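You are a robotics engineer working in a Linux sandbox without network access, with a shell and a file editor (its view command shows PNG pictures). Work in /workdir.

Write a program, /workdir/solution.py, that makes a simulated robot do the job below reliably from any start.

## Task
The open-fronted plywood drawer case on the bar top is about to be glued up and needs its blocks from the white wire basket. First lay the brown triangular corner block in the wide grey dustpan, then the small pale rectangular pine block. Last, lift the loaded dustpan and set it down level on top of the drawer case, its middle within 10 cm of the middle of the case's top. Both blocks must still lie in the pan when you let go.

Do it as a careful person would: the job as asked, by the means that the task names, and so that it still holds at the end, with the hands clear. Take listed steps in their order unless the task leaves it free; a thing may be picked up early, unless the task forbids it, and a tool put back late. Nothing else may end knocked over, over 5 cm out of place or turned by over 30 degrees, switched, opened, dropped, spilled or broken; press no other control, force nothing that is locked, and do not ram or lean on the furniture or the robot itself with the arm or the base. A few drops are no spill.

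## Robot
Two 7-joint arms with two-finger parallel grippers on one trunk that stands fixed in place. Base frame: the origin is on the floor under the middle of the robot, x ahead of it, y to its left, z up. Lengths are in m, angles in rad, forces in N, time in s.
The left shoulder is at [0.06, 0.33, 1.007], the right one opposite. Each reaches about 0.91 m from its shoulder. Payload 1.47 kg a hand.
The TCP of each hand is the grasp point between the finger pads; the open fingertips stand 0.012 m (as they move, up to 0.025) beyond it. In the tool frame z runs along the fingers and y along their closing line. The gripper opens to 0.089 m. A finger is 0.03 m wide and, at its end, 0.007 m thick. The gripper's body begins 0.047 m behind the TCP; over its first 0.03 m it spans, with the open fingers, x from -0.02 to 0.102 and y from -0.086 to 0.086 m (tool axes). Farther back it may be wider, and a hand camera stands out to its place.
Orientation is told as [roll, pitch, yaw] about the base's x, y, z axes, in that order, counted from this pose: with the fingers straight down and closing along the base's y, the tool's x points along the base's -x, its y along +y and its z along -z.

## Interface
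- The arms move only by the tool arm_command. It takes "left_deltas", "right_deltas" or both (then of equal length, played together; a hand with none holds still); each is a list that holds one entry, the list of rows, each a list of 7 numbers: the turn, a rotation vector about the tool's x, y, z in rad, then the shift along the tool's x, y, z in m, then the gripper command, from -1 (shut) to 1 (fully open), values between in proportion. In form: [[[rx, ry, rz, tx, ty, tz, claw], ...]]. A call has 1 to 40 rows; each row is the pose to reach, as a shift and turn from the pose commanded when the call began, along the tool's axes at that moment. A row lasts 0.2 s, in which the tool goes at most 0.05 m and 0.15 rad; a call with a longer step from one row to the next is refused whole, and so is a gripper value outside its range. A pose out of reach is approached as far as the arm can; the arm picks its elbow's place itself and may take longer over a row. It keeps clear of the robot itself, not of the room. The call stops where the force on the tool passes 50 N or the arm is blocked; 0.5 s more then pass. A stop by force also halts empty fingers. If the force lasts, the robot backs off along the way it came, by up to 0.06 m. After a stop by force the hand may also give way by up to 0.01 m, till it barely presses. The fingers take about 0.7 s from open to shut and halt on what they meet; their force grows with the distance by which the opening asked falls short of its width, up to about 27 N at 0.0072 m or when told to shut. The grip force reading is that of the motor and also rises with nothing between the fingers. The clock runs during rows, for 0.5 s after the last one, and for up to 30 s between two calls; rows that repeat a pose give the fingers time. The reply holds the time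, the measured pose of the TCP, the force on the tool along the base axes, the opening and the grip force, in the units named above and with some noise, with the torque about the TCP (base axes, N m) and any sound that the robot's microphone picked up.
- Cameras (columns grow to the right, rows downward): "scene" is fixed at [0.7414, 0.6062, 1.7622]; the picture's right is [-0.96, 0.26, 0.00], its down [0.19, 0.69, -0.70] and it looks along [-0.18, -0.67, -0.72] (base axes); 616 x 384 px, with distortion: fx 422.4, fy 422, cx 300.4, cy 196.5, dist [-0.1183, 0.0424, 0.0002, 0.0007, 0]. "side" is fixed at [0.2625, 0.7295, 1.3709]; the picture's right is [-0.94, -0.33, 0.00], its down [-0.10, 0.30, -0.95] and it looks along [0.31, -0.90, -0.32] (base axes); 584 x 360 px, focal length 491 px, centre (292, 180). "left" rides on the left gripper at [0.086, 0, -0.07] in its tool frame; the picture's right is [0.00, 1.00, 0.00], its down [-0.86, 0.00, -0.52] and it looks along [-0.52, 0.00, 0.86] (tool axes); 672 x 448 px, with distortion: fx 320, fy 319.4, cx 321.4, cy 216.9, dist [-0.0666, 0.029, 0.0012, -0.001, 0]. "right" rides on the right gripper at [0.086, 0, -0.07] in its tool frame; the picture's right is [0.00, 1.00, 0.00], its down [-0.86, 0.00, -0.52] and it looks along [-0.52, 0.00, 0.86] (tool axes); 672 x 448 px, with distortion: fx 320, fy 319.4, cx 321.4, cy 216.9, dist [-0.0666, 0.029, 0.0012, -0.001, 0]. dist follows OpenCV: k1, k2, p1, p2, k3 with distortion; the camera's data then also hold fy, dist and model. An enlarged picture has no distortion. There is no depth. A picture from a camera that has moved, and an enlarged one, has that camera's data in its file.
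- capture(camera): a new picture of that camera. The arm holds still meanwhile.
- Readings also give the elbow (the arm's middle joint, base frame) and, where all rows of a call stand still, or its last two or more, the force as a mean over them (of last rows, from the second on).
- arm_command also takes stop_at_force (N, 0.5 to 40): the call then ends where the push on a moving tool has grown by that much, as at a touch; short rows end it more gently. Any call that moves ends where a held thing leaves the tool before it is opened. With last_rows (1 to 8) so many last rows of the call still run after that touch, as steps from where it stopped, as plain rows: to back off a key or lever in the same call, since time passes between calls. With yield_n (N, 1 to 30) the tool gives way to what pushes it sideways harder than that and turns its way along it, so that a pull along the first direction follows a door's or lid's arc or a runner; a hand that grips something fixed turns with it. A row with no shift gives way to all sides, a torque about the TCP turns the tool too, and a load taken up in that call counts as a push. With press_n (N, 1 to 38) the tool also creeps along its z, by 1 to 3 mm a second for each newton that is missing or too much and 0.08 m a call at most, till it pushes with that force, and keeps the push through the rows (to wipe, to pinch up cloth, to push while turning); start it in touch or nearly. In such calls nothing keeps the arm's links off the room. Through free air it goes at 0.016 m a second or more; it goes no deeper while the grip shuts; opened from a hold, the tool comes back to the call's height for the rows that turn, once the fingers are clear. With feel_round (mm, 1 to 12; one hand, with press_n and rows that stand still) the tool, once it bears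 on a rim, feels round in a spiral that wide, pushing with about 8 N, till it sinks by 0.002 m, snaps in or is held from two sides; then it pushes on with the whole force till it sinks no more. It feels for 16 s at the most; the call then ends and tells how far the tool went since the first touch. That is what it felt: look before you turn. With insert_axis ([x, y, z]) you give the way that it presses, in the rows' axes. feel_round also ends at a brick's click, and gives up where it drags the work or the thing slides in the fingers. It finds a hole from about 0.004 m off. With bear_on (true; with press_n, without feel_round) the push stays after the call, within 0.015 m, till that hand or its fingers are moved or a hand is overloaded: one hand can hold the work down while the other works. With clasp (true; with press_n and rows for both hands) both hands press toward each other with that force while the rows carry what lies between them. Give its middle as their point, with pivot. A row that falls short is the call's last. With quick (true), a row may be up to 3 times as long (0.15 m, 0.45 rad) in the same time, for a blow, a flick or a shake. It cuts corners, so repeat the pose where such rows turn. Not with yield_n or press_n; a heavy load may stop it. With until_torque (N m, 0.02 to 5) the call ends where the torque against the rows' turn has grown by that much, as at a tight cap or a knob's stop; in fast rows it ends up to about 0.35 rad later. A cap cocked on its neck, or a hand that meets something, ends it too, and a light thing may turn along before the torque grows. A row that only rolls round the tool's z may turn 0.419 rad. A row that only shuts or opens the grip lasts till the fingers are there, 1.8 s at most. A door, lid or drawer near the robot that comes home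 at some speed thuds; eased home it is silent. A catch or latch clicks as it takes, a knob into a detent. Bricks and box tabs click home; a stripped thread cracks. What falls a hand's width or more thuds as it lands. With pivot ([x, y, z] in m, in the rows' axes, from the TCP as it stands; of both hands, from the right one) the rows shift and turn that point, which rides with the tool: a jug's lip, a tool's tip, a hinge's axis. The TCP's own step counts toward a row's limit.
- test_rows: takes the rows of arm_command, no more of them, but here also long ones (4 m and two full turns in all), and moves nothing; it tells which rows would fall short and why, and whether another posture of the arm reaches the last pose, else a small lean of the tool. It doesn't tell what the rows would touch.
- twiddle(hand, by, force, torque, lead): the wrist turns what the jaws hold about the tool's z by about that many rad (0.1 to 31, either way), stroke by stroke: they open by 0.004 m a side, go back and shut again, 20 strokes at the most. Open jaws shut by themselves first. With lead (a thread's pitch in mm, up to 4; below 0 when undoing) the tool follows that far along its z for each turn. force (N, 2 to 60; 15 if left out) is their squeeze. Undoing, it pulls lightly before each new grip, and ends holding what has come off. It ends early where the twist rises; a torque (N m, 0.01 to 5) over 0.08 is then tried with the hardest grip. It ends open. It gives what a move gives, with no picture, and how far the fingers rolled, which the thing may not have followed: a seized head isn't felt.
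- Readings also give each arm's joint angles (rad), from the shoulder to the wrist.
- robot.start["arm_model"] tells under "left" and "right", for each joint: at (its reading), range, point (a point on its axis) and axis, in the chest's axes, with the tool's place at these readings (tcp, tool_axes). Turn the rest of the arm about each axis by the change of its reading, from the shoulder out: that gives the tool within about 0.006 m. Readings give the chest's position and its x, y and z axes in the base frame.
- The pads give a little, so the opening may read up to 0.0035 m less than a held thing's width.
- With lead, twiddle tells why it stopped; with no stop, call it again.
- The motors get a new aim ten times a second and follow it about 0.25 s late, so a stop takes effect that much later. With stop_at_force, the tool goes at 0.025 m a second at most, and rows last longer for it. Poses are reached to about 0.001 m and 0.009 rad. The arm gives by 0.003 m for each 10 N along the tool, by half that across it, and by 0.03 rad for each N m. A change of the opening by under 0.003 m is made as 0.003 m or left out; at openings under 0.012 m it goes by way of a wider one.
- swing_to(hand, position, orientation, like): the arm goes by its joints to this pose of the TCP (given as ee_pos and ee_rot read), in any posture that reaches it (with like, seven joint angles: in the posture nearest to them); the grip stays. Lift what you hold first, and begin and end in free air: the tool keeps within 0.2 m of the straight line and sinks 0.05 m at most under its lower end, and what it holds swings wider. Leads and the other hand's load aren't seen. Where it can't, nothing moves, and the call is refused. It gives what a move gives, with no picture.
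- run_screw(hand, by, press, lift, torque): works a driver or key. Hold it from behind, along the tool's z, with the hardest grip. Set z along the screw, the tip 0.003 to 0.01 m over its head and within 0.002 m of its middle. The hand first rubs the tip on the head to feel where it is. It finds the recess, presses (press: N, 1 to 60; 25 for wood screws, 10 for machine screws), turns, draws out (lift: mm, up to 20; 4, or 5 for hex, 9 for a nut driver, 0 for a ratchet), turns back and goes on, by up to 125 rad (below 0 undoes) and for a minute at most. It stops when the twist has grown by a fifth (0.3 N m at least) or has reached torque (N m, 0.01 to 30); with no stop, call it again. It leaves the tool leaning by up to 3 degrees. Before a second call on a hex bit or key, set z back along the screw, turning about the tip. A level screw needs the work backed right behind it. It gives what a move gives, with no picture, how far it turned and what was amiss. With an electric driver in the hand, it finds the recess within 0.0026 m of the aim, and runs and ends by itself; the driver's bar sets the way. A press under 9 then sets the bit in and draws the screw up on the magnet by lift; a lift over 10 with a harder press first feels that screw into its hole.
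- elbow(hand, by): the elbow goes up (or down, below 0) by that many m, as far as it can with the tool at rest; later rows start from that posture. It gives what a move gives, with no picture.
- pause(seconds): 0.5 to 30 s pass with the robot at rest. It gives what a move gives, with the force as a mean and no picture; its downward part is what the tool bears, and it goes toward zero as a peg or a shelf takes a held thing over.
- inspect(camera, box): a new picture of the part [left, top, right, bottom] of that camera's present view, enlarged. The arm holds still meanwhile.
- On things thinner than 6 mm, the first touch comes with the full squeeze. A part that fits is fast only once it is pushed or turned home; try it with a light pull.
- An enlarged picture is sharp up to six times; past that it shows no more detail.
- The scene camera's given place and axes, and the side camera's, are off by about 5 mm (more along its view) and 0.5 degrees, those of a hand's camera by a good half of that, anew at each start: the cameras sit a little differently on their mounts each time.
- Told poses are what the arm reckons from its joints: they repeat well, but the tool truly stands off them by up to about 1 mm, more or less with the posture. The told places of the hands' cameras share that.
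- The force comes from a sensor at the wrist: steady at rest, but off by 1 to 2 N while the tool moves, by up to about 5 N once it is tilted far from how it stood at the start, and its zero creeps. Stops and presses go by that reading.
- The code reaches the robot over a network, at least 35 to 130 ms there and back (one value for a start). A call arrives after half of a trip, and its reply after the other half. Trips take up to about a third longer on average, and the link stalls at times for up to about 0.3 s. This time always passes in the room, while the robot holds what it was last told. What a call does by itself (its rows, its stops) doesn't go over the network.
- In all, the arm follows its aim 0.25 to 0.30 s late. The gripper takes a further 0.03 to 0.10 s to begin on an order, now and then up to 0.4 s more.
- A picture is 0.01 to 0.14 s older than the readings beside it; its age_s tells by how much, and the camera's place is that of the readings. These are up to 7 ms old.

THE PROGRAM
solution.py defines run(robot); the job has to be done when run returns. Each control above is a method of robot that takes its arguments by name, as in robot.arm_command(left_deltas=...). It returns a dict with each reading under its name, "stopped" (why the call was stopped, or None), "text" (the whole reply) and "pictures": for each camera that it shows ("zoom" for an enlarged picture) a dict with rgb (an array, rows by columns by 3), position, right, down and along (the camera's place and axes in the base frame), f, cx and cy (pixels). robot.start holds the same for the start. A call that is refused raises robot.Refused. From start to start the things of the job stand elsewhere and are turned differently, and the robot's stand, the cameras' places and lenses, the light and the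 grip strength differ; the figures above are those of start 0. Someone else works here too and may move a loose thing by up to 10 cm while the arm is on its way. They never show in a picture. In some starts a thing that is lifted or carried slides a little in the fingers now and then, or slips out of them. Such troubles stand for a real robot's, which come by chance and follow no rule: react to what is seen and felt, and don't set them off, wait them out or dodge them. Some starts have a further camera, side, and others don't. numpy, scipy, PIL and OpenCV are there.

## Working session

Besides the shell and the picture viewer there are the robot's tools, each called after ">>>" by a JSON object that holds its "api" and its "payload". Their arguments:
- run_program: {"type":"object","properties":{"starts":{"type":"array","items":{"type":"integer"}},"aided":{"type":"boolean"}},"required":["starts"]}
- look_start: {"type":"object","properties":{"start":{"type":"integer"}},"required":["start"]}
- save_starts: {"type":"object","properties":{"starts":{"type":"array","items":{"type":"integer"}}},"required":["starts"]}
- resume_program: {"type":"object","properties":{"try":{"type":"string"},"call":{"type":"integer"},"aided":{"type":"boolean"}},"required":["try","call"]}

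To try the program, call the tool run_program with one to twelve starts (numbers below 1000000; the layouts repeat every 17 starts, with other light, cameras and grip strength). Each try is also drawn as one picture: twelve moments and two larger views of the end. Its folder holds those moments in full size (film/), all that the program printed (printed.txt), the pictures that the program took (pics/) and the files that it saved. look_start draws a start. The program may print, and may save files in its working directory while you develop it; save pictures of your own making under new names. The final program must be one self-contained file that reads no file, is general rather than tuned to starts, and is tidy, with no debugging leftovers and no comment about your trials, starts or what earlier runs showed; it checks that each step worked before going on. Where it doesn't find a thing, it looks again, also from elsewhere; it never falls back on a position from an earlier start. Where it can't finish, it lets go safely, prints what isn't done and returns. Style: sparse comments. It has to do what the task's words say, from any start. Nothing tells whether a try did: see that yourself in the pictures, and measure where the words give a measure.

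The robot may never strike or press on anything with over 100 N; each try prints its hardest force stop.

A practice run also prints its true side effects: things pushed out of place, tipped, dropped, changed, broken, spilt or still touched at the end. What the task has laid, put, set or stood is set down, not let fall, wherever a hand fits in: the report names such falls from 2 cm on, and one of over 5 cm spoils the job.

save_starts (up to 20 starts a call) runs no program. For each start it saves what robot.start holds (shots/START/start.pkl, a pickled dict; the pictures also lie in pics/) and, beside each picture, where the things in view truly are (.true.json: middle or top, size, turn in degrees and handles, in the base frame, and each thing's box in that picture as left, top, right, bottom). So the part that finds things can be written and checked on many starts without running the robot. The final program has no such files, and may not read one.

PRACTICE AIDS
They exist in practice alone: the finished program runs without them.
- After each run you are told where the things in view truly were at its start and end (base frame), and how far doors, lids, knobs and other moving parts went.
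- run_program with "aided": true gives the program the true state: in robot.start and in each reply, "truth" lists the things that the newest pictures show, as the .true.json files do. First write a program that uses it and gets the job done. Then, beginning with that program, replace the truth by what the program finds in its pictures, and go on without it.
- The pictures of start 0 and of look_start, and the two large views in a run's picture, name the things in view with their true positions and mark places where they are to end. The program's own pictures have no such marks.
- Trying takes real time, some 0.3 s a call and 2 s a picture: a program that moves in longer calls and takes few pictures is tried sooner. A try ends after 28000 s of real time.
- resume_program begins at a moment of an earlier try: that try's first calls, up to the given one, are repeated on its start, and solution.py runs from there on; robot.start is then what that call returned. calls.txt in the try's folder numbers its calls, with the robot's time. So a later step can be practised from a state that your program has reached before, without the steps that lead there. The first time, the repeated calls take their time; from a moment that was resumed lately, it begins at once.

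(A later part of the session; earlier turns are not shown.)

```bash
cd /workdir; cat src/c_arm.py src/d_plan.py
```

```text
# ---------------------------------------------------------------- arms

class Arm:
    STRETCH = 0.632     # greatest shoulder-to-wrist distance that is planned with
    TWIST = 2.6         # greatest turn of the hand from the middle of its range

    def __init__(self, robot, name, readings):
        self.robot, self.name, self.readings = robot, name, readings
        model = robot.start["arm_model"][name]
        self.shoulder = np.add(model["point"][0], robot.start["chest position"])
        self.side = np.sign(self.shoulder[1])
        self.winding = -np.sign(np.dot(model["axis"][6], model["tool_axes"][2]))
        self.opening = FULL_OPEN
        self.holding = None
        self.mishaps = []       # tool poses that did not work out

    @property
    def pose(self):
        pose = frame(*self.readings[self.name + "_ee_pos"])
        pose[:3, :3] = Rotation.from_euler("xyz", self.readings[self.name + "_ee_rot"]).as_matrix() * [-1, 1, -1]
        return pose

    @property
    def gap(self):
        return self.readings[self.name + "_finger_gap"]

    @property
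    def twist(self):
        return self.winding * self.readings[self.name + "_joint angles"][6]

    @property
    def load_pose(self):
        return self.pose @ np.linalg.inv(self.holding.pose)

    @property
    def has_pan(self):
        return bool(self.holding) and self.holding.name == PAN

    def bearing(self, point):
        return np.arctan2(point[1] - self.shoulder[1], point[0] - self.shoulder[0])

    def wrist(self, poses):
        """Centre of the wrist and twist of the hand at these tool poses."""
        axis = poses[..., :3, 2]
        knuckle = poses[..., :3, 3] - 0.247 * axis
        outward = knuckle - self.shoulder
        outward = unit(outward - axis * (outward * axis).sum(-1, keepdims=True))
        twist = np.arccos(np.clip((outward * poses[..., :3, 0]).sum(-1), -1, 1))
        return knuckle - 0.076 * outward, twist

    def spheres(self):
        """Centres and radii of spheres that cover the hand and the forearm as they stand."""
        centres, radii = hand_spheres(FULL_OPEN if self.gap > 0.04 else 0.02)
        forearm = np.linspace(self.readings[self.name + "_elbow"], self.wrist(self.pose)[0], 6)
        return np.vstack([moved(self.pose, centres), forearm]), np.append(radii, [0.05] * len(forearm))

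    def strain(self, *poses):
        """A cost that grows toward the limits of the arm and is infinite beyond them."""
        cost = 0.0
        for pose in poses:
            wrist, twist = self.wrist(pose)
            stretch = np.linalg.norm(wrist - self.shoulder, axis=-1)
            radius = np.linalg.norm((wrist - self.shoulder)[..., :2], axis=-1)
            here = 30 * np.maximum(stretch - 0.59, 0) + np.maximum(twist - 1.6, 0) + 0.1 * twist
            for mishap in self.mishaps:
                here = here + 2 * (np.linalg.norm((pose - mishap) * [1, 1, 1, 15], axis=(-2, -1)) < 0.5)
            possible = (stretch < self.STRETCH) & (radius > 0.17) & (twist < self.TWIST)
            cost = np.maximum(cost, np.where(possible, here, np.inf))
        return cost

    def room(self, poses, opening, prisms):
        """Least distance from the hand and wrist at these poses to the prisms."""
        centres, radii = hand_spheres(opening)
        points = np.concatenate([moved(poses, centres), self.wrist(poses)[0][..., None, :]], axis=-2)
        return clearance(points, np.append(radii, 0.06), prisms)

    def eased(self, pose):
        """The pose with the fingers swung outward as far as it takes to reach it; the pan is never swung."""
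        bearing = self.bearing(pose[:3, 3])
        axis = np.array([0, 0, 0, np.sin(bearing), -np.cos(bearing), 0])
        for swing in [0] if self.has_pan else np.arange(0, 1.0, 0.05):
            trial = nudged(pose, swing * axis)
            if np.linalg.norm(self.wrist(trial)[0] - self.shoulder) < self.STRETCH - 0.01:
                break
        return trial

    def coordinates(self, pose, twist=0.0):
        """Position and angles of a pose, with the heading wound as near to this twist of the hand as can be."""
        heading, tilt, roll = tool_angles(pose)
        centre = self.bearing(pose[:3, 3]) + twist
        return np.array([*pose[:3, 3], centre + wrap(heading - centre), tilt, roll])

    def between(self, a, b, count):
        return [tool_pose(v[:3], *v[3:]) for v in np.linspace(a, b, count + 1)]

    def path(self, waypoints, step, turn):
        """Short steps through the waypoints; large turns go through the middle of the hand's range."""
        poses, last = [], self.coordinates(self.pose, self.twist)
        for waypoint in waypoints:
            goal = self.coordinates(waypoint)
            if abs(wrap(goal[3] - last[3])) < 0.3:
                goal[3] = last[3] + wrap(goal[3] - last[3])
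            probes = self.between(last, goal, 8)
            need = 8 * np.max([apart(a, b) for a, b in zip(probes, probes[1:])], axis=0) / [step, turn]
            poses += self.between(last, goal, int(need.max()) + 1)[1:]
            last = goal
        return poses

    def call(self, control, **arguments):
        """Use one of the robot's controls; returns why it stopped, and raises if the load is lost."""
        try:
            reply = getattr(self.robot, control)(**arguments)
        except self.robot.Refused as refusal:
            raise Setback(f"the robot refused a move: {refusal}") from None
        self.readings.update(reply)
        if self.holding and (self.gap < 0.001 or "left the tool" in (reply["stopped"] or "")):
            lost, self.holding = self.holding, None
            raise Setback(f"the {lost.name} slipped out of the fingers")
        return reply["stopped"]

    def send(self, poses, **options):
        origin, rows = np.linalg.inv(self.pose), []
        claw = 2 * self.opening / FULL_OPEN - 1
        for pose in poses:
            delta = origin @ pose
            rows.append([float(v) for v in (*Rotation.from_matrix(delta[:3, :3]).as_rotvec(), *delta[:3, 3], claw)])
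        return self.call("arm_command", **{self.name + "_deltas": [rows]}, **options)

    def mishap(self, pose, complaint):
        self.mishaps.append(pose)
        return Setback(complaint)

    def move(self, *waypoints, step=0.04):
        """Go through free air; raises if the arm is stopped or falls short."""
        step, turn = (min(step, 0.02), 0.06) if self.has_pan else (step, 0.12)
        poses = self.path(waypoints, step, turn)
        chunk = min(40, int(2.8 / turn))
        for i in range(0, len(poses), chunk):
            stopped = self.send(poses[i:i + chunk])
            shift, angle = apart(self.pose, poses[i:i + chunk][-1])
            if stopped or shift > 0.012 or angle > 0.08:
                raise self.mishap(waypoints[-1], f"the {self.name} arm did not arrive ({stopped or 'out of reach'})")

    def feel(self, goal, force):
        """Go slowly toward the goal until something is touched; returns the distance left."""
        poses = self.path([goal], 0.005, 0.05)
        for i in range(0, len(poses), 40):
            if self.send(poses[i:i + 40], stop_at_force=force):
                break
        return apart(self.pose, goal)[0]

    def creep(self, goal):
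        """Go slowly where room is short; raises at a touch."""
        if self.feel(goal, 5) > 0.005:
            raise self.mishap(goal, f"the {self.name} hand met something on its way")

    def wipe(self, shift):
        """Press down lightly and draw the hand along."""
        start = self.pose
        poses = [start] * 10 + self.path([frame(*shift) @ start], 0.004, 0.05)
        self.send(poses, press_n=5, insert_axis=(-start[2, :3]).tolist())

    def set_fingers(self, opening):
        if opening != self.opening:
            self.opening = opening
            self.send([self.pose])

    def grasp(self, grip):
        self.set_fingers(0.0)
        if self.gap < 0.001 or abs(self.gap - grip.width) > 0.005:
            self.set_fingers(grip.opening)
            raise self.mishap(self.pose, f"the fingers did not close well on the {grip.name}")
        self.holding = grip

    def release(self):
        opening, self.holding = self.holding.opening, None
        self.set_fingers(opening)

    def raise_elbow(self):
        """Keep the elbow at its highest, so that the links stay off the things on the bar."""
        axis = unit(self.wrist(self.pose)[0] - self.shoulder)
        elbow = self.readings[self.name + "_elbow"] - self.shoulder
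        elbow -= axis * (elbow @ axis)
        sag = np.linalg.norm(elbow) * np.linalg.norm(axis[:2]) - elbow[2]
        if sag > 0.015:
            self.call("elbow", hand=self.name, by=float(sag))

    def swing(self, goal):
        """Go by the joints into the posture that has the elbow up, or else along a straight line."""
        bearing = self.bearing(self.wrist(goal)[0])
        like = [-self.winding * bearing, 0.3, 0, 1.2, 0, 1.8, self.winding * wrap(tool_angles(goal)[0] - bearing)]
        angles = Rotation.from_matrix(goal[:3, :3] * [-1, 1, -1]).as_euler("xyz")
        with suppress(Setback):
            self.call("swing_to", hand=self.name, position=goal[:3, 3].tolist(), orientation=angles.tolist(),
                      like=list(map(float, like)))
        shift, angle = apart(self.pose, goal)
        if shift > 0.005 or angle > 0.05:
            self.move(goal)

    def travel(self, goal):
        """Rise to cruising height, cross over and come straight down to the goal."""
        start = self.pose
        if np.linalg.norm((goal - start)[:2, 3]) < 0.03 and apart(start, goal)[1] < 0.5:
            return self.move(goal)
        first, last = (pose if pose[2, 3] > CRUISE else self.eased(at_height(pose, max(CRUISE, pose[2, 3] + 0.07)))
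                       for pose in (start, goal))
        if first is not start:
            self.move(first)
        if self.holding:
            way = self.between(self.coordinates(first, self.twist), self.coordinates(last), 5)
            self.move(*map(self.eased, way[1:]))
        else:
            self.swing(last)
        self.raise_elbow()
        if last is not goal:
            self.move(goal)

    def park(self):
        """Stand aside, with the camera on the middle of the bar."""
        self.travel(tool_pose((0.42, self.side * 0.56, 1.38), -self.side * 0.6, 1.0))
# ---------------------------------------------------------------- planning

@dataclass
class Grip:
    name: str
    pose: np.ndarray        # the tool in the frame of the thing
    width: float
    opening: float
    cost: float = 0.0
    side: int = 0           # side of the pan's handle on which the back wall is pinched


@dataclass
class Plan:
    cost: float
    arm: Arm
    grip: Grip
    goal: np.ndarray        # where the thing goes
    side: int = 0           # side of the pan that is meant for the heavy block


def cheapest(plans):
    return min((p for p in plans if p and np.isfinite(p.cost)), key=lambda p: p.cost, default=None)


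def best_few(costs, count):
    return np.argsort(costs)[:min(np.isfinite(costs).sum(), count)]


def tight(room, least, ample):
    return np.where(room < least, np.inf, 100 * np.maximum(ample - room, 0))


def yaw_apart(a, b):
    return abs(wrap(yaw_of(a) - yaw_of(b)))


def corners_in(poses, name, holder):
    return moved(np.linalg.inv(poses[holder]) @ poses[name], CORNERS[name])


def within(poses, name, holder):
    return bool(outside(OUTLINE[holder], corners_in(poses, name, holder).mean(0)) < 0)


def load_of(poses):
    return [name for name in BLOCKS if within(poses, name, PAN)]


def with_moved(poses, name, goal):
    """The poses after a thing has gone to the goal; the pan takes its load along."""
    shift = goal @ np.linalg.inv(poses[name])
    return {**poses, **{rider: shift @ poses[rider] for rider in [name] + load_of(poses) * (name == PAN)}}


def lead_in(name, tools):
    """Where the hand waits before it closes in on a thing, and where it goes after letting go."""
    return tools @ frame(z=-0.06) if name == PAN else raised(tools, 0.06)


def hover_height(poses, name):
    if within(poses, name, BASKET):
        return BAR + BASKET_TOP + 0.045
    return moved(poses[name], CORNERS[name])[:, 2].max() + 0.12


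@cache
def block_grips(name, stance):
    corners = moved(STANCES[name][stance], CORNERS[name])
    _, width, height = np.ptp(corners, axis=0)
    if (name, stance) == (CORNER, 0):
        # One pad lies on the long side and the other on the right-angled edge.
        width, direction, places = 0.0707, -np.pi / 4, [(-0.0083, -0.0083)]
    else:
        direction, places = 0, [(x, 0) for x in np.linspace(-0.04, 0.04, 17) if name == PINE or abs(x) < 0.011]
    lowest = max(0.003, height - 0.058)
    grips = []
    for place, flip, tilt, lift, play in product(places, (0, np.pi), np.radians(np.arange(-30, 41, 5)),
                                                 np.arange(lowest, height - 0.015, 0.018)[:2], (0.022, 0.012)):
        z = lift + fingertip(width) * np.cos(tilt) + 0.015 * abs(np.sin(tilt))
        pose = np.linalg.inv(STANCES[name][stance]) @ tool_pose((*place, z), direction + flip, tilt)
        cost = 15 * abs(place[0]) + 2.5 * abs(tilt) + 80 * (lift - lowest) + 100 * (0.022 - play)
        grips.append(Grip(name, pose, width, min(width + play, FULL_OPEN), cost))
    return grips


def rated_grips(arm, poses, name):
    """The grips for a block as it lies, what each costs this arm, and the room that it leaves around the hand."""
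    grips = block_grips(name, stance_of(name, poses[name]))
    tools = poses[name] @ np.array([grip.pose for grip in grips])
    openings = np.array([grip.opening for grip in grips])
    costs = [grip.cost for grip in grips] + arm.strain(tools, at_height(tools, hover_height(poses, name)))
    others = solids(poses, set(poses) - {name})
    floor = [(box(-2, 2, -2, 2), moved(poses[name], CORNERS[name])[:, 2].min())]
    rooms = np.full(len(grips), -1.0)
    for opening in set(openings):
        these = (openings == opening) & np.isfinite(costs)
        these[these] = arm.room(tools[these], opening, floor) > -0.001
        rooms[these] = arm.room(tools[these], opening, others)
    return grips, costs, rooms


def grip_room(arms, poses, name):
    """The most room that any grip for a block leaves; below 0, none fits."""
    return max(rated_grips(arm, poses, name)[2].max() for arm in arms)


def spots_in_pan(poses, name, side):
    """Places for a block (pan frame) and their costs; the heavy block goes to the given side."""
    stance = STANCES[name][stance_of(name, poses[name])]
    x, y, yaw = grid(np.arange(0.01, 0.125, 0.01), np.arange(-0.1, 0.101, 0.01), np.radians(np.arange(0, 360, 15))).T
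    spots = frame(x, y, PAN_FLOOR, yaw)
    rim = moved(spots, along_edges(footprint(name, stance), 0.01))
    forward = np.maximum(rim[..., 0].max(1) - 0.115, 0)
    fits = outside(box(-0.012, 0.14, 0.014 - PAN_SIDE, PAN_SIDE - 0.014), rim).max(1) < 0
    costs = 8 * x + 200 * forward
    if name == CORNER:
        fits &= (side * y > 0.015) & (forward == 0)
        costs += 10 * abs(side * y - 0.055) + 100 * np.maximum((-side * rim[..., 1]).max(1) - 0.02, 0)
    for other in set(load_of(poses)) - {name}:
        gaps = outside(footprint(other, np.linalg.inv(poses[PAN]) @ poses[other]), rim).min(1)
        costs += tight(gaps, 0.007, 0.014)
    return spots[fits] @ stance, costs[fits]


def plan_lay(arm, poses, grip, spots):
    """The best place in the pan for a block that is held with this grip."""
    goals, costs = poses[PAN] @ spots[0], spots[1]
    tools = goals @ grip.pose
    costs = costs + arm.strain(tools, raised(tools, 0.075))
    best = best_few(costs, 400)
    if not len(best):
        return None
    others = solids(poses, set(poses) - {grip.name})
    costs = costs[best] + tight(arm.room(tools[best], grip.opening, others), 0.005, 0.014)
    return cheapest([Plan(costs.min(), arm, grip, goals[best[costs.argmin()]])])


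def plan_load(arms, poses, name, side):
    """The best arm, grip and place for bringing a block into the pan."""
    spots = spots_in_pan(poses, name, side)
    plans = []
    for arm in arms:
        grips, costs, rooms = rated_grips(arm, poses, name)
        costs += 2 * tight(rooms, 0, 0.015) + 6 * tight(rooms, 0, 0.005)
        for i in best_few(costs, 30):
            plan = plan_lay(arm, poses, grips[i], spots)
            plans.append(plan and replace(plan, cost=plan.cost + costs[i], side=side))
    return cheapest(plans)


def plan_drag(arms, poses, name):
    """Draw a block, with the shut fingers on its top, to where there is more room to grip it."""
    pose, others = poses[name], solids(poses, set(poses) - {name})
    corners = moved(pose, CORNERS[name])
    top = corners[corners[:, 2] > corners[:, 2].max() - 0.01].mean(0)
    rim = np.insert(along_edges(footprint(name, pose), 0.005), 2, corners[:, 2].min() + 0.005, axis=1)
    leanings = np.radians(grid(np.arange(0, 360, 15), (-30, -15, 0, 15, 30), np.arange(-42, 43, 6)))
    tools = np.array([tool_pose(top, *leaning) for leaning in leanings])
    # The lowest edge of the fingertips goes over the middle of the top, or the block would tip.
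    tools = tools @ frame(*(np.sign(tools[:, 2, :2].round(3)) * [0.015, 0.007]).T, -fingertip(0))
    room_now, plans = grip_room(arms, poses, name), []
    starts = [4 * abs(leanings[:, 1:]).sum(1) + 2 * tight(arm.room(tools, 0.0, others), 0.002, 0.012)
              + arm.strain(tools, at_height(tools, hover_height(poses, name))) for arm in arms]
    # A block on a narrow side rocks back unless it is drawn far enough to fall flat.
    lengths = np.maximum([0.012, 0.025, 0.04, 0.06, 0.1], np.ptp(corners[:, 2]) * (stance_of(name, pose) > 0))
    for length, angle in grid(np.unique(lengths), np.radians(np.arange(0, 360, 30))):
        way = frame(*np.outer([np.cos(angle), np.sin(angle)], length * np.linspace(0, 1, 5)))
        gaps = clearance(moved(way, rim), 0, others)
        if gaps.min() < min(gaps[0], 0.005) - 0.001:
            continue
        # The block lags behind the fingertips and may go only three quarters of the way.
        room = min(grip_room(arms, with_moved(poses, name, shift @ pose), name) for shift in way[3:])
        for arm, costs in zip(arms, starts) if room > room_now + 0.002 else []:
            ends = way[-1] @ tools
            costs = (costs + 20 * length + 5 * tight(room, -1, 0.015) + arm.strain(ends)
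                     + 2 * tight(arm.room(ends, 0.0, others), 0.002, 0.012))
            grip = Grip(name, np.linalg.inv(pose) @ tools[costs.argmin()], 0.0, 0.0)
            plans.append(Plan(costs.min(), arm, grip, way[-1] @ pose))
    return cheapest(plans)


def wall_grip(side, tilt):
    """The pads lie flat on the pan's back wall, leaning in under the handle."""
    z = 0.007 + fingertip(0) * np.cos(tilt) + 0.015 * np.sin(tilt)
    y = HANDLE_RADIUS + 0.021 / np.cos(tilt) + (z + HANDLE_RADIUS - HANDLE_AXIS) * np.tan(tilt)
    return Grip(PAN, tool_pose((PAN_BACK + 0.0015, side * y, z), -side * np.pi / 2, tilt), 0.003, 0.028, 1.0, side)


# A plain pinch lets the pan swing down; in this grip the fingertips bear on the back wall and the palm on the handle.
BY_HANDLE = [Grip(PAN, tool_pose((PAN_BACK - 0.025, 0, 0.04), 0, np.pi / 4), 2 * HANDLE_RADIUS, 0.04)]
ANY_GRIP = BY_HANDLE + [wall_grip(side, np.radians(tilt)) for side in (-1, 1) for tilt in range(10, 41, 5)]


def pan_rim(step):
    return np.vstack([along_edges(OUTLINE[PAN], step), along_edges(HANDLE, step)])


def carry_height(poses, goal):
    """Height for the pan's underside that clears whatever lies on its way, even if it sags in the fingers."""
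    start = poses[PAN]
    yaws = yaw_of(start) + np.linspace(0, wrap(yaw_of(goal) - yaw_of(start)), 12)
    swept = moved(frame(*np.linspace(start[:3, 3], goal[:3, 3], 12).T, yaws), pan_rim(0.02))
    height = max(start[2, 3], goal[2, 3]) + 0.07
    for name, top in ((CASE, CASE_HEIGHT + SCREW_HEIGHT), (BASKET, BASKET_TOP)):
        if outside(moved(poses[name], OUTLINE[name]), swept).min() < 0.025:
            height = max(height, BAR + top + 0.05)
    return height


def plan_set_down(arm, poses, grip, goals, costs):
    """The best of the goals for the pan when it is held with this grip."""
    tool, ends = poses[PAN] @ grip.pose, goals @ grip.pose
    costs = (costs + tight(arm.room(ends, grip.opening, solids(poses, [BASKET, CASE])), 0.004, 0.004)
             + arm.strain(ends, raised(ends, 0.075), lead_in(PAN, ends)) + 0.3 * yaw_apart(ends, tool))
    for i in best_few(costs, 5):
        height = carry_height(poses, goals[i]) + grip.pose[2, 3]
        way = arm.between(*(arm.coordinates(at_height(pose, height)) for pose in (tool, ends[i])), 6)
        if np.isfinite(arm.strain(*way)):
            return Plan(costs[i], arm, grip, goals[i])
    return None


def plan_carry(arms, poses, grips, goals, goal_costs):
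    """The best arm, grip and goal for carrying the pan."""
    load = load_of(poses)
    heavy_side = np.sign(corners_in(poses, CORNER, PAN)[:, 1].mean()) if CORNER in load else 0
    beside = solids(poses, [BASKET] if within(poses, PAN, CASE) else [BASKET, CASE])
    plans = []
    for arm, grip in product(arms, grips):
        tool = poses[PAN] @ grip.pose
        tools = np.array([tool, lead_in(PAN, tool)])
        room = min(arm.room(tools, grip.opening, beside).min() - 0.008,
                   arm.room(tool, grip.opening, solids(poses, load)) + 0.01)
        cost = grip.cost + tight(room, 0.002, 0.015) + arm.strain(*tools)
        if np.isfinite(cost) and grip.side * heavy_side >= 0:
            plans.append(plan_set_down(arm, poses, grip, goals, goal_costs + cost))
    return cheapest(plans)


def spots_on_case(case):
    """Places for the pan on the case, near the middle and clear of the screws, and their costs."""
    x, y, yaw = grid(np.linspace(-0.03, 0.03, 5), np.linspace(-0.04, 0.04, 9), np.radians(np.arange(0, 360, 10))).T
    spots = frame(x, y, CASE_HEIGHT, yaw) @ frame(x=-0.04)
    body = moved(spots, OUTLINE[PAN])
    off_middle = np.linalg.norm([spots[:, :2, 3], body.mean(1)], axis=-1).max(0)
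    fits = (off_middle < 0.062) & (abs(body[..., 0]).max(1) < 0.16)
    return case @ spots[fits], (30 * np.hypot(x, y) + abs(np.sin(2 * yaw)))[fits]


def plan_rest(arms, poses, blocks, grips):
    """The first step of the best way to load the blocks and deliver the pan, if there is a way."""
    if blocks and within(poses, PAN, CASE):
        return None
    blocks = [name for name in blocks if grip_room(arms, poses, name) >= 0]
    options = []
    for side in (-1, 1) if CORNER in blocks else (0,):
        steps, future = [], dict(poses)
        for name in blocks:
            steps.append(plan_load(arms, future, name, side))
            if not steps[-1]:
                break
            future[name] = steps[-1].goal
        else:
            steps.append(plan_carry(arms, future, grips, *spots_on_case(poses[CASE])))
        if all(steps):
            options.append(replace(steps[0], cost=sum(step.cost for step in steps)))
    return cheapest(options)


def spots_on_bar(arms, poses, blocks, clutter):
    """Bare places for the pan, the handiest first and no two alike."""
    pan = poses[PAN]
    x, y, turn = grid(np.arange(0.3, 0.75, 0.02), np.arange(-0.4, 0.41, 0.02), np.radians(np.arange(-120, 121, 15))).T
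    spots = frame(x, pan[1, 3] + y, BAR, yaw_of(pan) + turn)
    body = moved(spots, OUTLINE[PAN])
    costs = np.linalg.norm(spots[:, :2, 3] - pan[:2, 3], axis=1) + 0.1 * abs(turn)
    for name in blocks:
        able = [arm for arm in arms if grip_room([arm], poses, name) >= 0] or arms
        distance = np.min([np.linalg.norm(body.mean(1) - arm.shoulder[:2], axis=1) for arm in able], axis=0)
        costs += 2 * np.maximum(distance - 0.62, 0)
    # The bar is taken to begin just before the nearest thing that stands on it.
    front = min(footprint(name, poses[name])[:, 0].min() for name in (BASKET, PAN))
    costs[body[..., 0].min(1) < front - 0.025] = np.inf
    clutter = clutter[clutter[:, 0] > front]
    rim = moved(spots, pan_rim(0.03))
    for name in set(poses) - {PAN, *load_of(poses)}:
        costs[outside(footprint(name, poses[name]), rim).min(1) < (0.05 if name == BASKET else 0.03)] = np.inf
    for i in best_few(costs, len(costs)):
        if (np.isfinite(costs[i]) and (outside(body[i], clutter) > 0).all()
                and (outside(moved(spots[i], HANDLE), clutter) > 0.02).all()):
            costs[(np.hypot(x - x[i], y - y[i]) < 0.05) & (abs(turn - turn[i]) < 0.3)] = np.inf
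            yield spots[i]


def plan_shift(arms, poses, blocks, grips, clutter):
    """Move the pan to a spot on the bar from which the rest of the job is well in reach."""
    on_case, plans = spots_on_case(poses[CASE]), []
    for spot in islice(spots_on_bar(arms, poses, blocks, clutter), 80):
        future = with_moved(poses, PAN, spot)
        plan = plan_carry(arms, poses, grips if load_of(poses) else ANY_GRIP, spot[None], 0.0)
        if plan and plan_carry(arms, future, grips, *on_case) and (rest := plan_rest(arms, future, blocks, grips)):
            plans.append(replace(plan, cost=plan.cost + rest.cost))
        if len(plans) == 4:
            break
    return cheapest(plans)
```

```bash
cd /workdir; cat src/a_geometry.py src/b_sight.py src/b_track.py
```

```text
"""Lay the corner block, then the pine block, in the dustpan and set the pan on the drawer case."""
from contextlib import suppress
from dataclasses import dataclass, replace
from functools import cache
from itertools import islice, product

import cv2
import numpy as np
from scipy.spatial import ConvexHull
from scipy.spatial.transform import Rotation

BAR = 0.895             # height of the bar top
CRUISE = 1.17           # TCP height that clears everything on the bar
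FULL_OPEN = 0.0887
CASE_HEIGHT = 0.14
SCREW_HEIGHT = 0.025    # screws may stand proud near the ends of the case's top
BASKET_FLOOR, BASKET_RIM, BASKET_TOP = 0.006, 0.154, 0.172
PAN_BACK, PAN_STRIP, PAN_LIP, PAN_SIDE = -0.043, 0.126, 0.1685, 0.12
PAN_FLOOR, PAN_WALL, PAN_TOP = 0.003, 0.047, 0.064
HANDLE_END, HANDLE_RADIUS, HANDLE_AXIS = -0.17, 0.011, 0.047
CORNER, PINE, PAN, BASKET, CASE = "corner block", "pine block", "dustpan", "basket", "drawer case"
BLOCKS = (CORNER, PINE)
UPRIGHT, SHIFTING, FREE = (1, 1, 0, 0, 0, 1), (1, 1, 1, 0, 0, 0), (1, 1, 1, 1, 1, 1)


class Setback(Exception):
    """A step did not go as planned."""


class Displaced(Setback):
    """A thing is no longer where the plan has it."""


# ---------------------------------------------------------------- geometry

def frame(x=0.0, y=0.0, z=0.0, yaw=0.0):
    """An upright frame, or a stack of them."""
    c, s = np.cos(yaw), np.sin(yaw)
    entries = np.stack(np.broadcast_arrays(c, -s, 0, x, s, c, 0, y, 0, 0, 1, z, 0, 0, 0, 1), -1)
    return entries.reshape(*entries.shape[:-1], 4, 4)


def grid(*axes):
    return np.stack(np.meshgrid(*axes, indexing="ij"), -1).reshape(-1, len(axes))


def tool_pose(position, heading, tilt=0.0, roll=0.0):
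    """The hand camera lies toward heading; tilt swings the fingers that way."""
    pose = frame(*position)
    pose[:3, :3] = Rotation.from_euler("ZYX", [heading, -tilt, roll]).as_matrix() * [1, -1, -1]
    return pose


def tool_angles(pose):
    return Rotation.from_matrix(pose[:3, :3] * [1, -1, -1]).as_euler("ZYX") * [1, -1, 1]


def yaw_of(pose):
    return np.arctan2(pose[..., 1, 0], pose[..., 0, 0])


def wrap(angle):
    return (angle + np.pi) % (2 * np.pi) - np.pi


def unit(vectors):
    return vectors / np.linalg.norm(vectors, axis=-1, keepdims=True)


def raised(pose, by):
    return frame(z=by) @ pose


def at_height(pose, z):
    pose = pose.copy()
    pose[..., 2, 3] = z
    return pose


def nudged(poses, steps):
    """Poses shifted, and turned about their own origins, by steps of six numbers."""
    turns = Rotation.from_rotvec(steps[..., 3:].reshape(-1, 3)).as_matrix().reshape(*steps.shape[:-1], 3, 3)
    result = np.broadcast_to(poses, (*steps.shape[:-1], 4, 4)).copy()
    result[..., :3, :3] = turns @ result[..., :3, :3]
    result[..., :3, 3] += steps[..., :3]
    return result


def moved(pose, points):
    """Points (n x 2 or n x 3) of a frame, or of a stack of frames, in the parent frame."""
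    k = points.shape[-1]
    return points @ np.swapaxes(pose[..., :k, :k], -1, -2) + pose[..., None, :k, 3]


def apart(a, b):
    """Distance and angle between two poses."""
    turn = Rotation.from_matrix(a[:3, :3].T @ b[:3, :3]).magnitude()
    return np.linalg.norm(a[:3, 3] - b[:3, 3]), turn


def box(x0, x1, y0, y1):
    return np.array([[x0, y0], [x1, y0], [x1, y1], [x0, y1]], float)


def along_edges(polygon, step):
    ends = zip(polygon, np.roll(polygon, -1, axis=0))
    return np.vstack([np.linspace(a, b, int(np.linalg.norm(b - a) / step) + 1, endpoint=False)
                      for a, b in ends])


def outside(polygon, points):
    """How far points lie outside a convex, counter-clockwise polygon (below 0: inside)."""
    edges = np.roll(polygon, -1, axis=0) - polygon
    normals = unit(edges[:, ::-1] * [1, -1])
    return (points[..., :2] @ normals.T - (normals * polygon).sum(1)).max(-1)


OUTLINE = {
    CORNER: np.array([[-0.05, -0.05], [0.05, -0.05], [-0.05, 0.05]]),
    PINE: box(-0.0575, 0.0575, -0.0175, 0.0175),
    PAN: box(PAN_BACK, PAN_LIP, -PAN_SIDE, PAN_SIDE),
    BASKET: box(-0.1, 0.1, -0.18, 0.18),
    CASE: box(-0.2, 0.2, -0.13, 0.13),
}
HEIGHT = {CORNER: 0.038, PINE: 0.019, PAN: PAN_WALL, BASKET: BASKET_RIM, CASE: CASE_HEIGHT}
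CORNERS = {name: np.array([[*xy, z] for xy in OUTLINE[name] for z in (0, HEIGHT[name])]) for name in OUTLINE}
HANDLE = box(HANDLE_END, PAN_BACK, -HANDLE_RADIUS, HANDLE_RADIUS)
WALLS = {
    PAN: [(box(PAN_BACK, PAN_BACK + 0.012, -PAN_SIDE, PAN_SIDE), PAN_WALL), (HANDLE, PAN_TOP),
          (box(PAN_BACK, PAN_LIP, -PAN_SIDE, 0.003 - PAN_SIDE), PAN_WALL),
          (box(PAN_BACK, PAN_LIP, PAN_SIDE - 0.003, PAN_SIDE), PAN_WALL)],
    BASKET: [(box(-0.104, -0.097, -0.18, 0.18), BASKET_RIM), (box(0.097, 0.104, -0.18, 0.18), BASKET_RIM),
             (box(-0.1, 0.1, -0.197, -0.177), BASKET_TOP), (box(-0.1, 0.1, 0.177, 0.197), BASKET_TOP)],
}


def resting(name, roll, yaw):
    """The pose in which a thing that is turned like this stands on the origin."""
    pose = np.eye(4)
    pose[:3, :3] = Rotation.from_euler("zx", [yaw, roll], degrees=True).as_matrix()
    corners = moved(pose, CORNERS[name])
    pose[:3, 3] = -np.append(corners[:, :2].mean(0), corners[:, 2].min())
    return pose


# A block lies flat, unless it has tumbled onto a narrow side.
STANCES = {CORNER: [resting(CORNER, 0, 0), resting(CORNER, 90, 0), resting(CORNER, 90, -135)],
           PINE: [resting(PINE, 0, 0), resting(PINE, 90, 0)],
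           PAN: [frame()], BASKET: [frame()], CASE: [frame()]}


def stance_of(name, pose):
    return int(np.argmax([stance[2, :3] @ pose[2, :3] for stance in STANCES[name]]))


def footprint(name, pose):
    corners = moved(pose, CORNERS[name])[:, :2]
    return corners[ConvexHull(corners).vertices]


def lean(name, pose):
    return np.arccos(min(max(stance[2, :3] @ pose[2, :3] for stance in STANCES[name]), 1))


def displacement(name, a, b):
    gaps = moved(a, CORNERS[name])[:, None] - moved(b, CORNERS[name])
    return np.linalg.norm(gaps, axis=-1).min(1).max()


def solids(poses, names):
    """The named things as upright prisms: outline and height of the top."""
    prisms = []
    for name in names:
        pose = poses[name]
        if name in WALLS:
            prisms += [(moved(pose, outline), pose[2, 3] + top) for outline, top in WALLS[name]]
        else:
            prisms.append((footprint(name, pose), moved(pose, CORNERS[name])[:, 2].max()))
    return prisms


def clearance(points, radii, prisms):
    gap = np.full(points.shape[:-1], 1.0)
    for outline, top in prisms:
        gap = np.minimum(gap, np.maximum(outside(outline, points), points[..., 2] - top))
    return (gap - radii).min(-1)


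def fingertip(opening):
    """How far the fingertips stand beyond the TCP; they advance on an arc as they shut."""
    return np.sqrt(0.055 ** 2 - (opening / 2 - 0.009) ** 2) - 0.03


@cache
def hand_spheres(opening):
    """Centres (tool frame) and radii of spheres that cover the hand."""
    y, tip = opening / 2, fingertip(opening)
    limbs = [((0, -0.032, -0.069), (0, 0.032, -0.069), 0.024),
             ((0, -0.02, -0.105), (0, 0.02, -0.105), 0.036),
             ((0, -0.013, -0.16), (0, 0.013, -0.16), 0.04),
             ((0, 0, -0.2), (0, 0, -0.25), 0.048),
             ((0.04, 0, -0.125), (0.085, 0, -0.093), 0.009)]
    for s in (-1, 1):
        limbs += [((-0.049, s * 0.012, -0.088), (-0.049, s * 0.012, -0.116), 0.008),
                  ((0.097, s * 0.006, -0.075), (0.105, s * 0.006, -0.09), 0.008),
                  ((-0.012, s * (y + 0.0035), tip - 0.003), (0.012, s * (y + 0.0035), tip - 0.003), 0.004),
                  ((-0.009, s * (y + 0.007), tip - 0.018), (0.009, s * (y + 0.007), tip - 0.018), 0.007),
                  ((-0.008, s * (y + 0.009), tip - 0.04), (0.008, s * (y + 0.009), tip - 0.04), 0.009),
                  ((0, s * (y + 0.012), tip - 0.05), (0, s * (y + 0.035), tip - 0.083), 0.009)]
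    spheres = np.array([[*centre, r] for a, b, r in limbs
                        for centre in np.linspace(a, b, int(np.linalg.norm(np.subtract(a, b)) / (2 * r)) + 2)])
    return spheres[:, :3], spheres[:, 3]


# ---------------------------------------------------------------- sight

def ramp(values, low, high):
    return np.clip((values - low) / (high - low), 0, 1)


def thin_grey(light, warmth):
    grey = ramp(warmth, -0.01, -0.11) * ramp(light, -0.9, -0.6)
    return 6 * cv2.morphologyEx(grey, cv2.MORPH_TOPHAT, np.ones((21, 21)))


# Cues are worked out from log brightness and warmth of colour, both relative to the bar top.
CUES = {
    "brown": lambda light, warmth: 3 * ramp(warmth, 0.15, 0.42) * ramp(warmth, 0.95, 0.75),
    "pale": lambda light, warmth: 2.5 * ramp(warmth, -0.01, 0.11) * ramp(warmth, 0.6, 0.4),
    "bright": lambda light, warmth: 5 * ramp(light, -0.7, 0.0) * ramp(warmth, -0.1, 0.05),
    "yellow": lambda light, warmth: 6 * ramp(warmth, -0.15, 0.35),
    "grey": lambda light, warmth: 2 * ramp(warmth, 0.05, -0.12) + 3 * ramp(light, 0, -1.2),
    "black": lambda light, warmth: 3 * ramp(light, -0.8, -1.8),
    "wire": thin_grey,
}
# Wood that lies in the pan or behind it tells nothing about the pan's edges.
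MOST_WARMTH = {"grey": 0.17, "black": 0.17}


class View:
    """An undistorted picture with its camera."""

    def __init__(self, picture):
        f, cx, cy = picture["f"], picture["cx"], picture["cy"]
        lens = np.array([[f, 0, cx], [0, picture.get("fy", f), cy], [0, 0, 1]])
        rgb = cv2.undistort(np.float32(picture["rgb"]), lens, np.array(picture.get("dist", [0.0] * 5)))
        logs = np.log(cv2.GaussianBlur(rgb, (0, 0), 0.7) + 8)
        self.light, self.warmth = logs.mean(2), logs @ np.float32([0.5, 0.5, -1])
        self.f, self.position = f, np.array(picture["position"])
        self.rays = lens @ np.array([picture["right"], picture["down"], picture["along"]])
        self.hidden = np.zeros(rgb.shape[:2], np.uint8)
        self.maps = {}

    def pixels(self, points):
        """Columns and rows of points; NaN behind the camera."""
        u, v, depth = ((points - self.position) @ self.rays.T).T
        return np.array([u, v]) / np.where(depth > 0.01, depth, np.nan)

    def colours(self, points):
        u, v = self.pixels(points)
        return [read(self.masked(image), u[None], v[None])[0] for image in (self.light, self.warmth)]

    def bar_colour(self):
        light, warmth = self.colours(grid(np.arange(0.45, 1, 0.02), np.arange(-0.8, 0.8, 0.02), [BAR]))
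        lit = light > np.nanpercentile(light, 75) - 0.25
        return np.median(light[lit]), np.median(warmth[lit])

    def balance(self, light, warmth):
        self.light -= light
        self.warmth -= warmth

    def hide(self, corners):
        pixels = self.pixels(corners).T
        if np.isfinite(pixels).all():
            cv2.fillConvexPoly(self.hidden, cv2.convexHull(np.ascontiguousarray(pixels, np.int32)), 1)
        self.maps.clear()

    def masked(self, image):
        return np.where(self.hidden, np.float32("nan"), image)

    def cue(self, name, blur):
        if (name, blur) not in self.maps:
            image = CUES[name](self.light, self.warmth)
            image = self.masked(cv2.GaussianBlur(image, (0, 0), blur) if blur else image)
            image[self.warmth > MOST_WARMTH.get(name, np.inf)] = np.nan
            self.maps[name, blur] = image
        return self.maps[name, blur]


def read(image, u, v):
    u, v = (np.float32(np.where(np.isnan(c), -9, c)) for c in (u, v))
    return cv2.remap(image, u, v, cv2.INTER_LINEAR, borderValue=np.nan)


class Edges:
    """Short pieces of edge, each between two faces whose tone in one cue is known."""

    def __init__(self, cue, edges, step, inset=1.0, outset=0.0, doubt=0.3):
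        self.cue, self.inset, self.outset, self.doubt = cue, inset, outset, doubt
        pieces = []
        for a, b, left, right in edges:
            stops = np.linspace([*a, 1], [*b, 1], max(round(np.linalg.norm(np.subtract(a, b)) / step), 1) + 1)
            faces = [value for normal, tone in (left, right) for value in (*normal, -np.dot(normal, a), tone)]
            pieces += [[*start, *end, *faces] for start, end in zip(stops, stops[1:])]
        self.starts, self.ends, self.left, self.right = np.split(np.float32(pieces).T, [4, 8, 13])

    def evidence(self, view, poses, reach):
        """For each pose: the length of edge borne out less the length missed, and the length in sight."""
        eye = np.float32(np.linalg.inv(poses) @ [*view.position, 1])
        tone = (eye @ self.left[:4] >= 0) * self.left[4] - (eye @ self.right[:4] >= 0) * self.right[4]
        camera = np.float32(np.column_stack([view.rays, -view.rays @ view.position]) @ poses).transpose(1, 0, 2)
        a, b = camera @ self.starts, camera @ self.ends
        scale = view.f / np.where(np.minimum(a[2], b[2]) > 0.03, a[2], np.nan)
        a, b = a[:2] / a[2], b[:2] / b[2]
        middle, length = (a + b) / 2, np.hypot(*(b - a)) + 1e-6
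        inward = np.array([b[1] - a[1], a[0] - b[0]]) * (np.sign(tone) / length)
        offset = np.maximum(reach * scale, 1.5)
        image = view.cue(self.cue, int(0.4 * reach * view.f / np.median(np.linalg.norm(eye[:, :3], axis=1))))
        contrast = np.tanh(read(image, *(middle + inward * (offset * self.inset)))
                           - read(image, *(middle - inward * (offset + self.outset * scale))))
        weight = abs(tone) * length / scale
        return np.array([np.nansum(weight * (contrast - self.doubt), 1), np.nansum(weight * np.isfinite(contrast), 1)])


def prism_edges(outline, low, high, top=1.0, side=1.0, up=(0, 0, 1), axes=(0, 1, 2)):
    """Edges of a prism with the normals and tones of their faces; those that face up have the tone top."""
    under, over = (np.column_stack([outline, [z] * len(outline)])[:, axes] for z in (low, high))
    faces = [over, under[::-1]] + [[under[i - 1], under[i], over[i], over[i - 1]] for i in range(len(outline))]
    sides = {}
    for face in faces:
        normal = unit(np.cross(face[1] - face[0], face[2] - face[1]))
        for i in range(len(face)):
            sides[tuple(face[i - 1]), tuple(face[i])] = normal, top if normal @ up > 0.5 else side
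    return [(a, b, sides[a, b], sides[b, a]) for a, b in sides if a < b and sides[a, b][1] + sides[b, a][1]]


def flat_edges(outline, z):
    return [((*outline[i - 1], z), (*outline[i], z), ((0, 0, 0), 1.0), ((0, 0, 0), 0.0)) for i in range(len(outline))]


class Looks:
    """How a thing shows in pictures: its edges, the length of them that one good view holds, and its radius."""

    def __init__(self, parts, length, radius, step=None, period=2 * np.pi, stance=np.eye(4)):
        self.parts, self.length, self.radius = parts, length, radius
        self.step, self.period, self.stance = step, period, stance

    def evidence(self, views, poses, reach):
        chunks = [sum(part.evidence(view, poses[i:i + 4000], reach) for part in self.parts for view in views)
                  for i in range(0, len(poses), 4000)]
        return np.hstack(chunks) / self.length

    def refine(self, views, poses, reach, freedom=UPRIGHT, finest=0.0015):
        """The best match near any of the poses."""
        random = np.random.default_rng(0)
        spread = 0.7 * np.multiply(freedom, [1, 1, 1] + [1 / self.radius] * 3)
        for reach in np.geomspace(reach, finest, 10):
            steps = random.normal(size=(len(poses), 60 * sum(freedom), 6)) * spread * reach
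            support = self.evidence(views, nudged(poses[:, None], steps).reshape(-1, 4, 4), reach)[0]
            best = np.argsort(-support.reshape(len(poses), -1))[:, :15, None]
            poses = nudged(poses, np.take_along_axis(steps, best, 1).mean(1))
            support, seen = self.evidence(views, poses, max(reach, 2 * finest))
            poses = poses[np.argsort(-support)[:max(round(0.75 * len(poses)), 1)]]
        seen = seen[support.argmax()]
        return Match(poses[0], support.max() / max(seen, 0.6), seen)

    def search(self, views, near, spread, ground):
        """The best match within spread (x, y) of a pose, standing at the heights ground(places)."""
        base = near @ np.linalg.inv(self.stance)
        spots = grid(*(np.arange(-half, half, self.step) for half in spread),
                     np.arange(-self.period / 2, self.period / 2, self.step / self.radius))
        spots += [*base[:2, 3], yaw_of(base)]
        poses = frame(*spots.T[:2], ground(spots), spots[:, 2]) @ self.stance
        support = self.evidence(views, poses, 0.8 * self.step)[0]
        seeds = []
        for _ in range(16):
            seeds.append(support.argmax())
            dx, dy, turn = (spots - spots[seeds[-1]]).T
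            support[(np.hypot(dx, dy) < 1.9 * self.step) & (abs(wrap(turn)) < 0.5)] = -np.inf
        return self.refine(views, poses[seeds], 0.8 * self.step)


@dataclass
class Match:
    pose: np.ndarray
    quality: float      # about 0.5 for a true match and 0 for none
    seen: float         # how much of the thing was in sight, in good views


def block_looks(name, stance):
    shape = OUTLINE[name], 0, HEIGHT[name]
    if name == CORNER:
        return Looks([Edges("brown", prism_edges(*shape), 0.015)], 0.36, 0.05, 0.012, stance=stance)
    # The pine's faint tint spills into its shadow, so only the bright top has sharp edges.
    return Looks([Edges("pale", prism_edges(*shape), 0.015, inset=1.7, outset=0.007),
                  Edges("bright", prism_edges(*shape, side=0, up=stance[2, :3]), 0.015)],
                 0.6, 0.05, 0.01, np.pi, stance)


def pan_looks():
    profile = np.array([[0, PAN_BACK], [PAN_WALL, PAN_BACK], [PAN_WALL, 0.006], [PAN_FLOOR, PAN_LIP], [0, PAN_LIP]])
    return Looks([Edges("grey", prism_edges(profile, -PAN_SIDE, PAN_SIDE, side=0.25, axes=(1, 2, 0)), 0.025),
                  Edges("grey", flat_edges(HANDLE, HANDLE_AXIS), 0.02, inset=0.5),
                  Edges("black", flat_edges(box(PAN_STRIP, PAN_LIP, -PAN_SIDE, PAN_SIDE), PAN_FLOOR), 0.03)],
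                 1.8, 0.14, 0.025)


def basket_looks():
    wires = [[(x, -0.16), (x, 0.16)] for x in (-0.099, 0.099)] + [[(-0.08, y), (0.08, y)] for y in (-0.179, 0.179)]
    edges = [edge for wire in wires for z in (0.003, BASKET_RIM - 0.003) for edge in flat_edges(wire, z)]
    return Looks([Edges("wire", edges, 0.04, inset=0, outset=0.006, doubt=0.05)], 3.8, 0.18, 0.02, np.pi)


def case_looks():
    return Looks([Edges("yellow", prism_edges(OUTLINE[CASE], 0, CASE_HEIGHT, top=0.3), 0.03)], 1.2, 0.2, 0.03, np.pi)


def pad_looks(opening):
    y, tip = opening / 2 + 0.0008, fingertip(opening)
    pads = [prism_edges(box(-0.015, 0.015, low, low + 0.007), tip - 0.037, tip) for low in (y, -y - 0.007)]
    return Looks([Edges("black", pad, 0.004) for pad in pads], 0.2, 0.05)


def finger_hulls(opening):
    y, tip = opening / 2, fingertip(opening)
    sections = [(0.009, 0.001), (0.014, -0.038), (0.04, -0.075)]
    return [np.array([[x, side * (y + out), tip + z] for thickness, z in sections[i:i + 2]
                      for x in (-0.017, 0.017) for out in (0, thickness)]) for side in (-1, 1) for i in (0, 1)]


LOOKS = {name: [block_looks(name, stance) for stance in STANCES[name]] for name in BLOCKS}
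LOOKS |= {PAN: [pan_looks()], BASKET: [basket_looks()], CASE: [case_looks()]}
# The quality from which a match is believed; things come before those that they may bear.
SURE = {CASE: 0.25, BASKET: 0.45, PAN: 0.3, CORNER: 0.35, PINE: 0.37}
FLOORS = {CASE: CASE_HEIGHT, BASKET: BASKET_FLOOR, PAN: PAN_FLOOR}


def ground_for(name, poses):
    """A function that gives the height at which a thing would stand at given places."""
    holders = [holder for holder in list(FLOORS)[:list(SURE).index(name)] if holder in poses]

    def heights(places):
        z = np.full(len(places), BAR)
        for holder in holders:
            z[outside(footprint(holder, poses[holder]), places) < 0] = poses[holder][2, 3] + FLOORS[holder]
        return z
    return heights


def find_near(name, views, poses):
    """The best match around a thing's last known pose, in the same stance."""
    known = poses[name]
    looks, leaning = LOOKS[name][stance_of(name, known)], lean(name, known) > 0.01
    stayed = looks.refine(views, known[None], 0.008, FREE if leaning else UPRIGHT)
    shifted = looks.search(views, known, (0.11, 0.11), ground_for(name, poses))
    return shifted if shifted.quality > stayed.quality + (-0.08 if leaning else 0.04) else stayed


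def find_within(name, views, poses, centre, spread):
    """The best match in an area; a block may also stand on a narrow side, or lean on something."""
    ground = ground_for(name, poses)
    matches = [looks.search(views, centre, spread, ground) for looks in LOOKS[name]]
    best = max(matches, key=lambda match: match.quality + 0.04 * (match is matches[0]))
    if name in BLOCKS:
        leaning = LOOKS[name][stance_of(name, best.pose)].refine(views, np.array([best.pose] * 4), 0.015, FREE)
        corners = moved(leaning.pose, CORNERS[name])
        rests = abs((corners[:, 2] - ground(corners)).min()) < 0.008
        if rests and leaning.quality > best.quality + 0.08 and lean(name, leaning.pose) > 0.17:
            return leaning
    return best


def find(name, views, poses):
    """Look where a thing was, then in what may hold it, then on the whole bar, until it shows clearly."""
    matches = [find_near(name, views, poses)] if name in poses else []
    areas = [(poses[holder], (0.2, 0.2)) for holder in (BASKET, PAN) if name in BLOCKS and holder in poses]
    for area in areas + [(frame(x=0.65), (0.4, 0.8))]:
        if all(match.quality < 1.5 * SURE[name] for match in matches):
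            matches.append(find_within(name, views, poses, *area))
    return max(matches, key=lambda match: match.quality)


class Eyes:
    CUBE = grid(*[(-1, 1)] * 3)

    def __init__(self, robot, arms):
        self.robot, self.arms = robot, arms
        self.bar_colours, self.mounts = {}, {}
        self.overviews = []

    def view(self, camera, sought=None):
        """A new picture with the robot and its load blanked out. A camera's first picture also calibrates it."""
        view = View(self.robot.capture(camera=camera)["pictures"][camera])
        for arm in self.arms:
            if arm.name != camera:
                for centre, radius in zip(*arm.spheres()):
                    view.hide(centre + radius * self.CUBE)
        if camera not in self.bar_colours:
            self.bar_colours[camera] = view.bar_colour()
        view.balance(*self.bar_colours[camera])
        for arm in self.arms:
            if arm.name == camera:
                if camera not in self.mounts:
                    pads = pad_looks(arm.gap).refine([view], arm.pose[None], 0.004, SHIFTING, 0.0003)
                    self.mounts[camera] = (np.linalg.inv(arm.pose) @ pads.pose)[:3, 3] * (pads.quality > 0.1)
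                view.position -= arm.pose[:3, :3] @ self.mounts[camera]
                for hull in finger_hulls(arm.gap):
                    view.hide(moved(arm.pose, hull))
            if arm.holding and arm.holding.name != sought:
                corners = moved(arm.load_pose, CORNERS[arm.holding.name])
                view.hide(corners + 0.15 * (corners - corners.mean(0)))
        return view

    def cameras(self, arm):
        return [arm.name] + [other.name for other in self.arms if other is not arm] + ["scene"]

    def survey(self, known, retries):
        """Find everything, looking from further places as long as something is unclear."""
        poses, missing, self.overviews = dict(known), list(SURE), []
        for spread, strictness in zip(np.roll((0.26, 0.45, 0.14), -retries), (1.3, 1, 0.8)):
            for x, z, tilt in ((0.45, 1.41, 1.0), (0.43, 1.36, 0.55)):
                for arm in sorted(self.arms, key=lambda arm: arm.pose[2, 3]):
                    arm.travel(arm.eased(tool_pose((x, arm.side * spread, z), 0, tilt)))
                    arm.set_fingers(FULL_OPEN)
                self.overviews += [self.view(arm.name) for arm in self.arms]
            for name in list(missing):
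                match = find(name, self.overviews, poses)
                expected = name in known and displacement(name, match.pose, known[name]) < 0.025
                if match.quality > strictness * SURE[name] * (0.75 if expected else 1):
                    poses[name] = match.pose
                    missing.remove(name)
            if not missing:
                return poses
        raise Setback(f"the {' and the '.join(missing)} could not be found")

    def track(self, arm, name, poses):
        """Find a thing again. A full view from this hand corrects its pose; other views only tell of a move."""
        views = []
        for camera in self.cameras(arm):
            views.append(self.view(camera))
            match = find_near(name, views, poses)
            stayed = displacement(name, match.pose, poses[name]) < 0.025
            if match.quality > SURE[name] and (stayed or match.seen > 0.75):
                exact = len(views) == 1 and match.seen > 0.7
                return match.pose if exact or not stayed else poses[name]
        if stayed and match.quality > SURE[name] / 2:
            return poses[name]
        raise Setback(f"the {name} is not to be seen at its place")

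    def held_pan(self, arm):
        """The pose of the pan in the hand; slight differences from what is expected are left out as noise."""
        expected = arm.load_pose
        views = [self.view(camera, PAN) for camera in self.cameras(arm)]
        match = LOOKS[PAN][0].refine(views, np.array([expected, raised(expected, -0.03)]), 0.01, FREE)
        if match.quality < SURE[PAN] / 2:
            return expected
        if lean(PAN, match.pose) > 0.12:
            return match.pose
        return at_height(expected, match.pose[2, 3]) if expected[2, 3] - match.pose[2, 3] > 0.015 else expected

    def clutter(self, poses):
        """Places where the bar top is not bare, leaving out the pan and specks like knots in the wood."""
        xs, ys = np.arange(0.2, 1.05, 0.01), np.arange(-0.9, 0.9, 0.01)
        places = grid(xs, ys, [BAR])
        light, warmth = np.swapaxes([view.colours(places) for view in self.overviews], 0, 1)
        bare = ((light > -0.5) & (warmth > -0.07) & (warmth < 0.5)).sum(0) > np.isfinite(light).sum(0) / 3
        taken = cv2.blur(np.float32(~bare).reshape(len(xs), -1), (3, 3)).ravel() > 0.3
        for part in (OUTLINE[PAN], HANDLE):
            taken &= outside(moved(poses[PAN], part), places) > 0.04
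        return places[taken]
```

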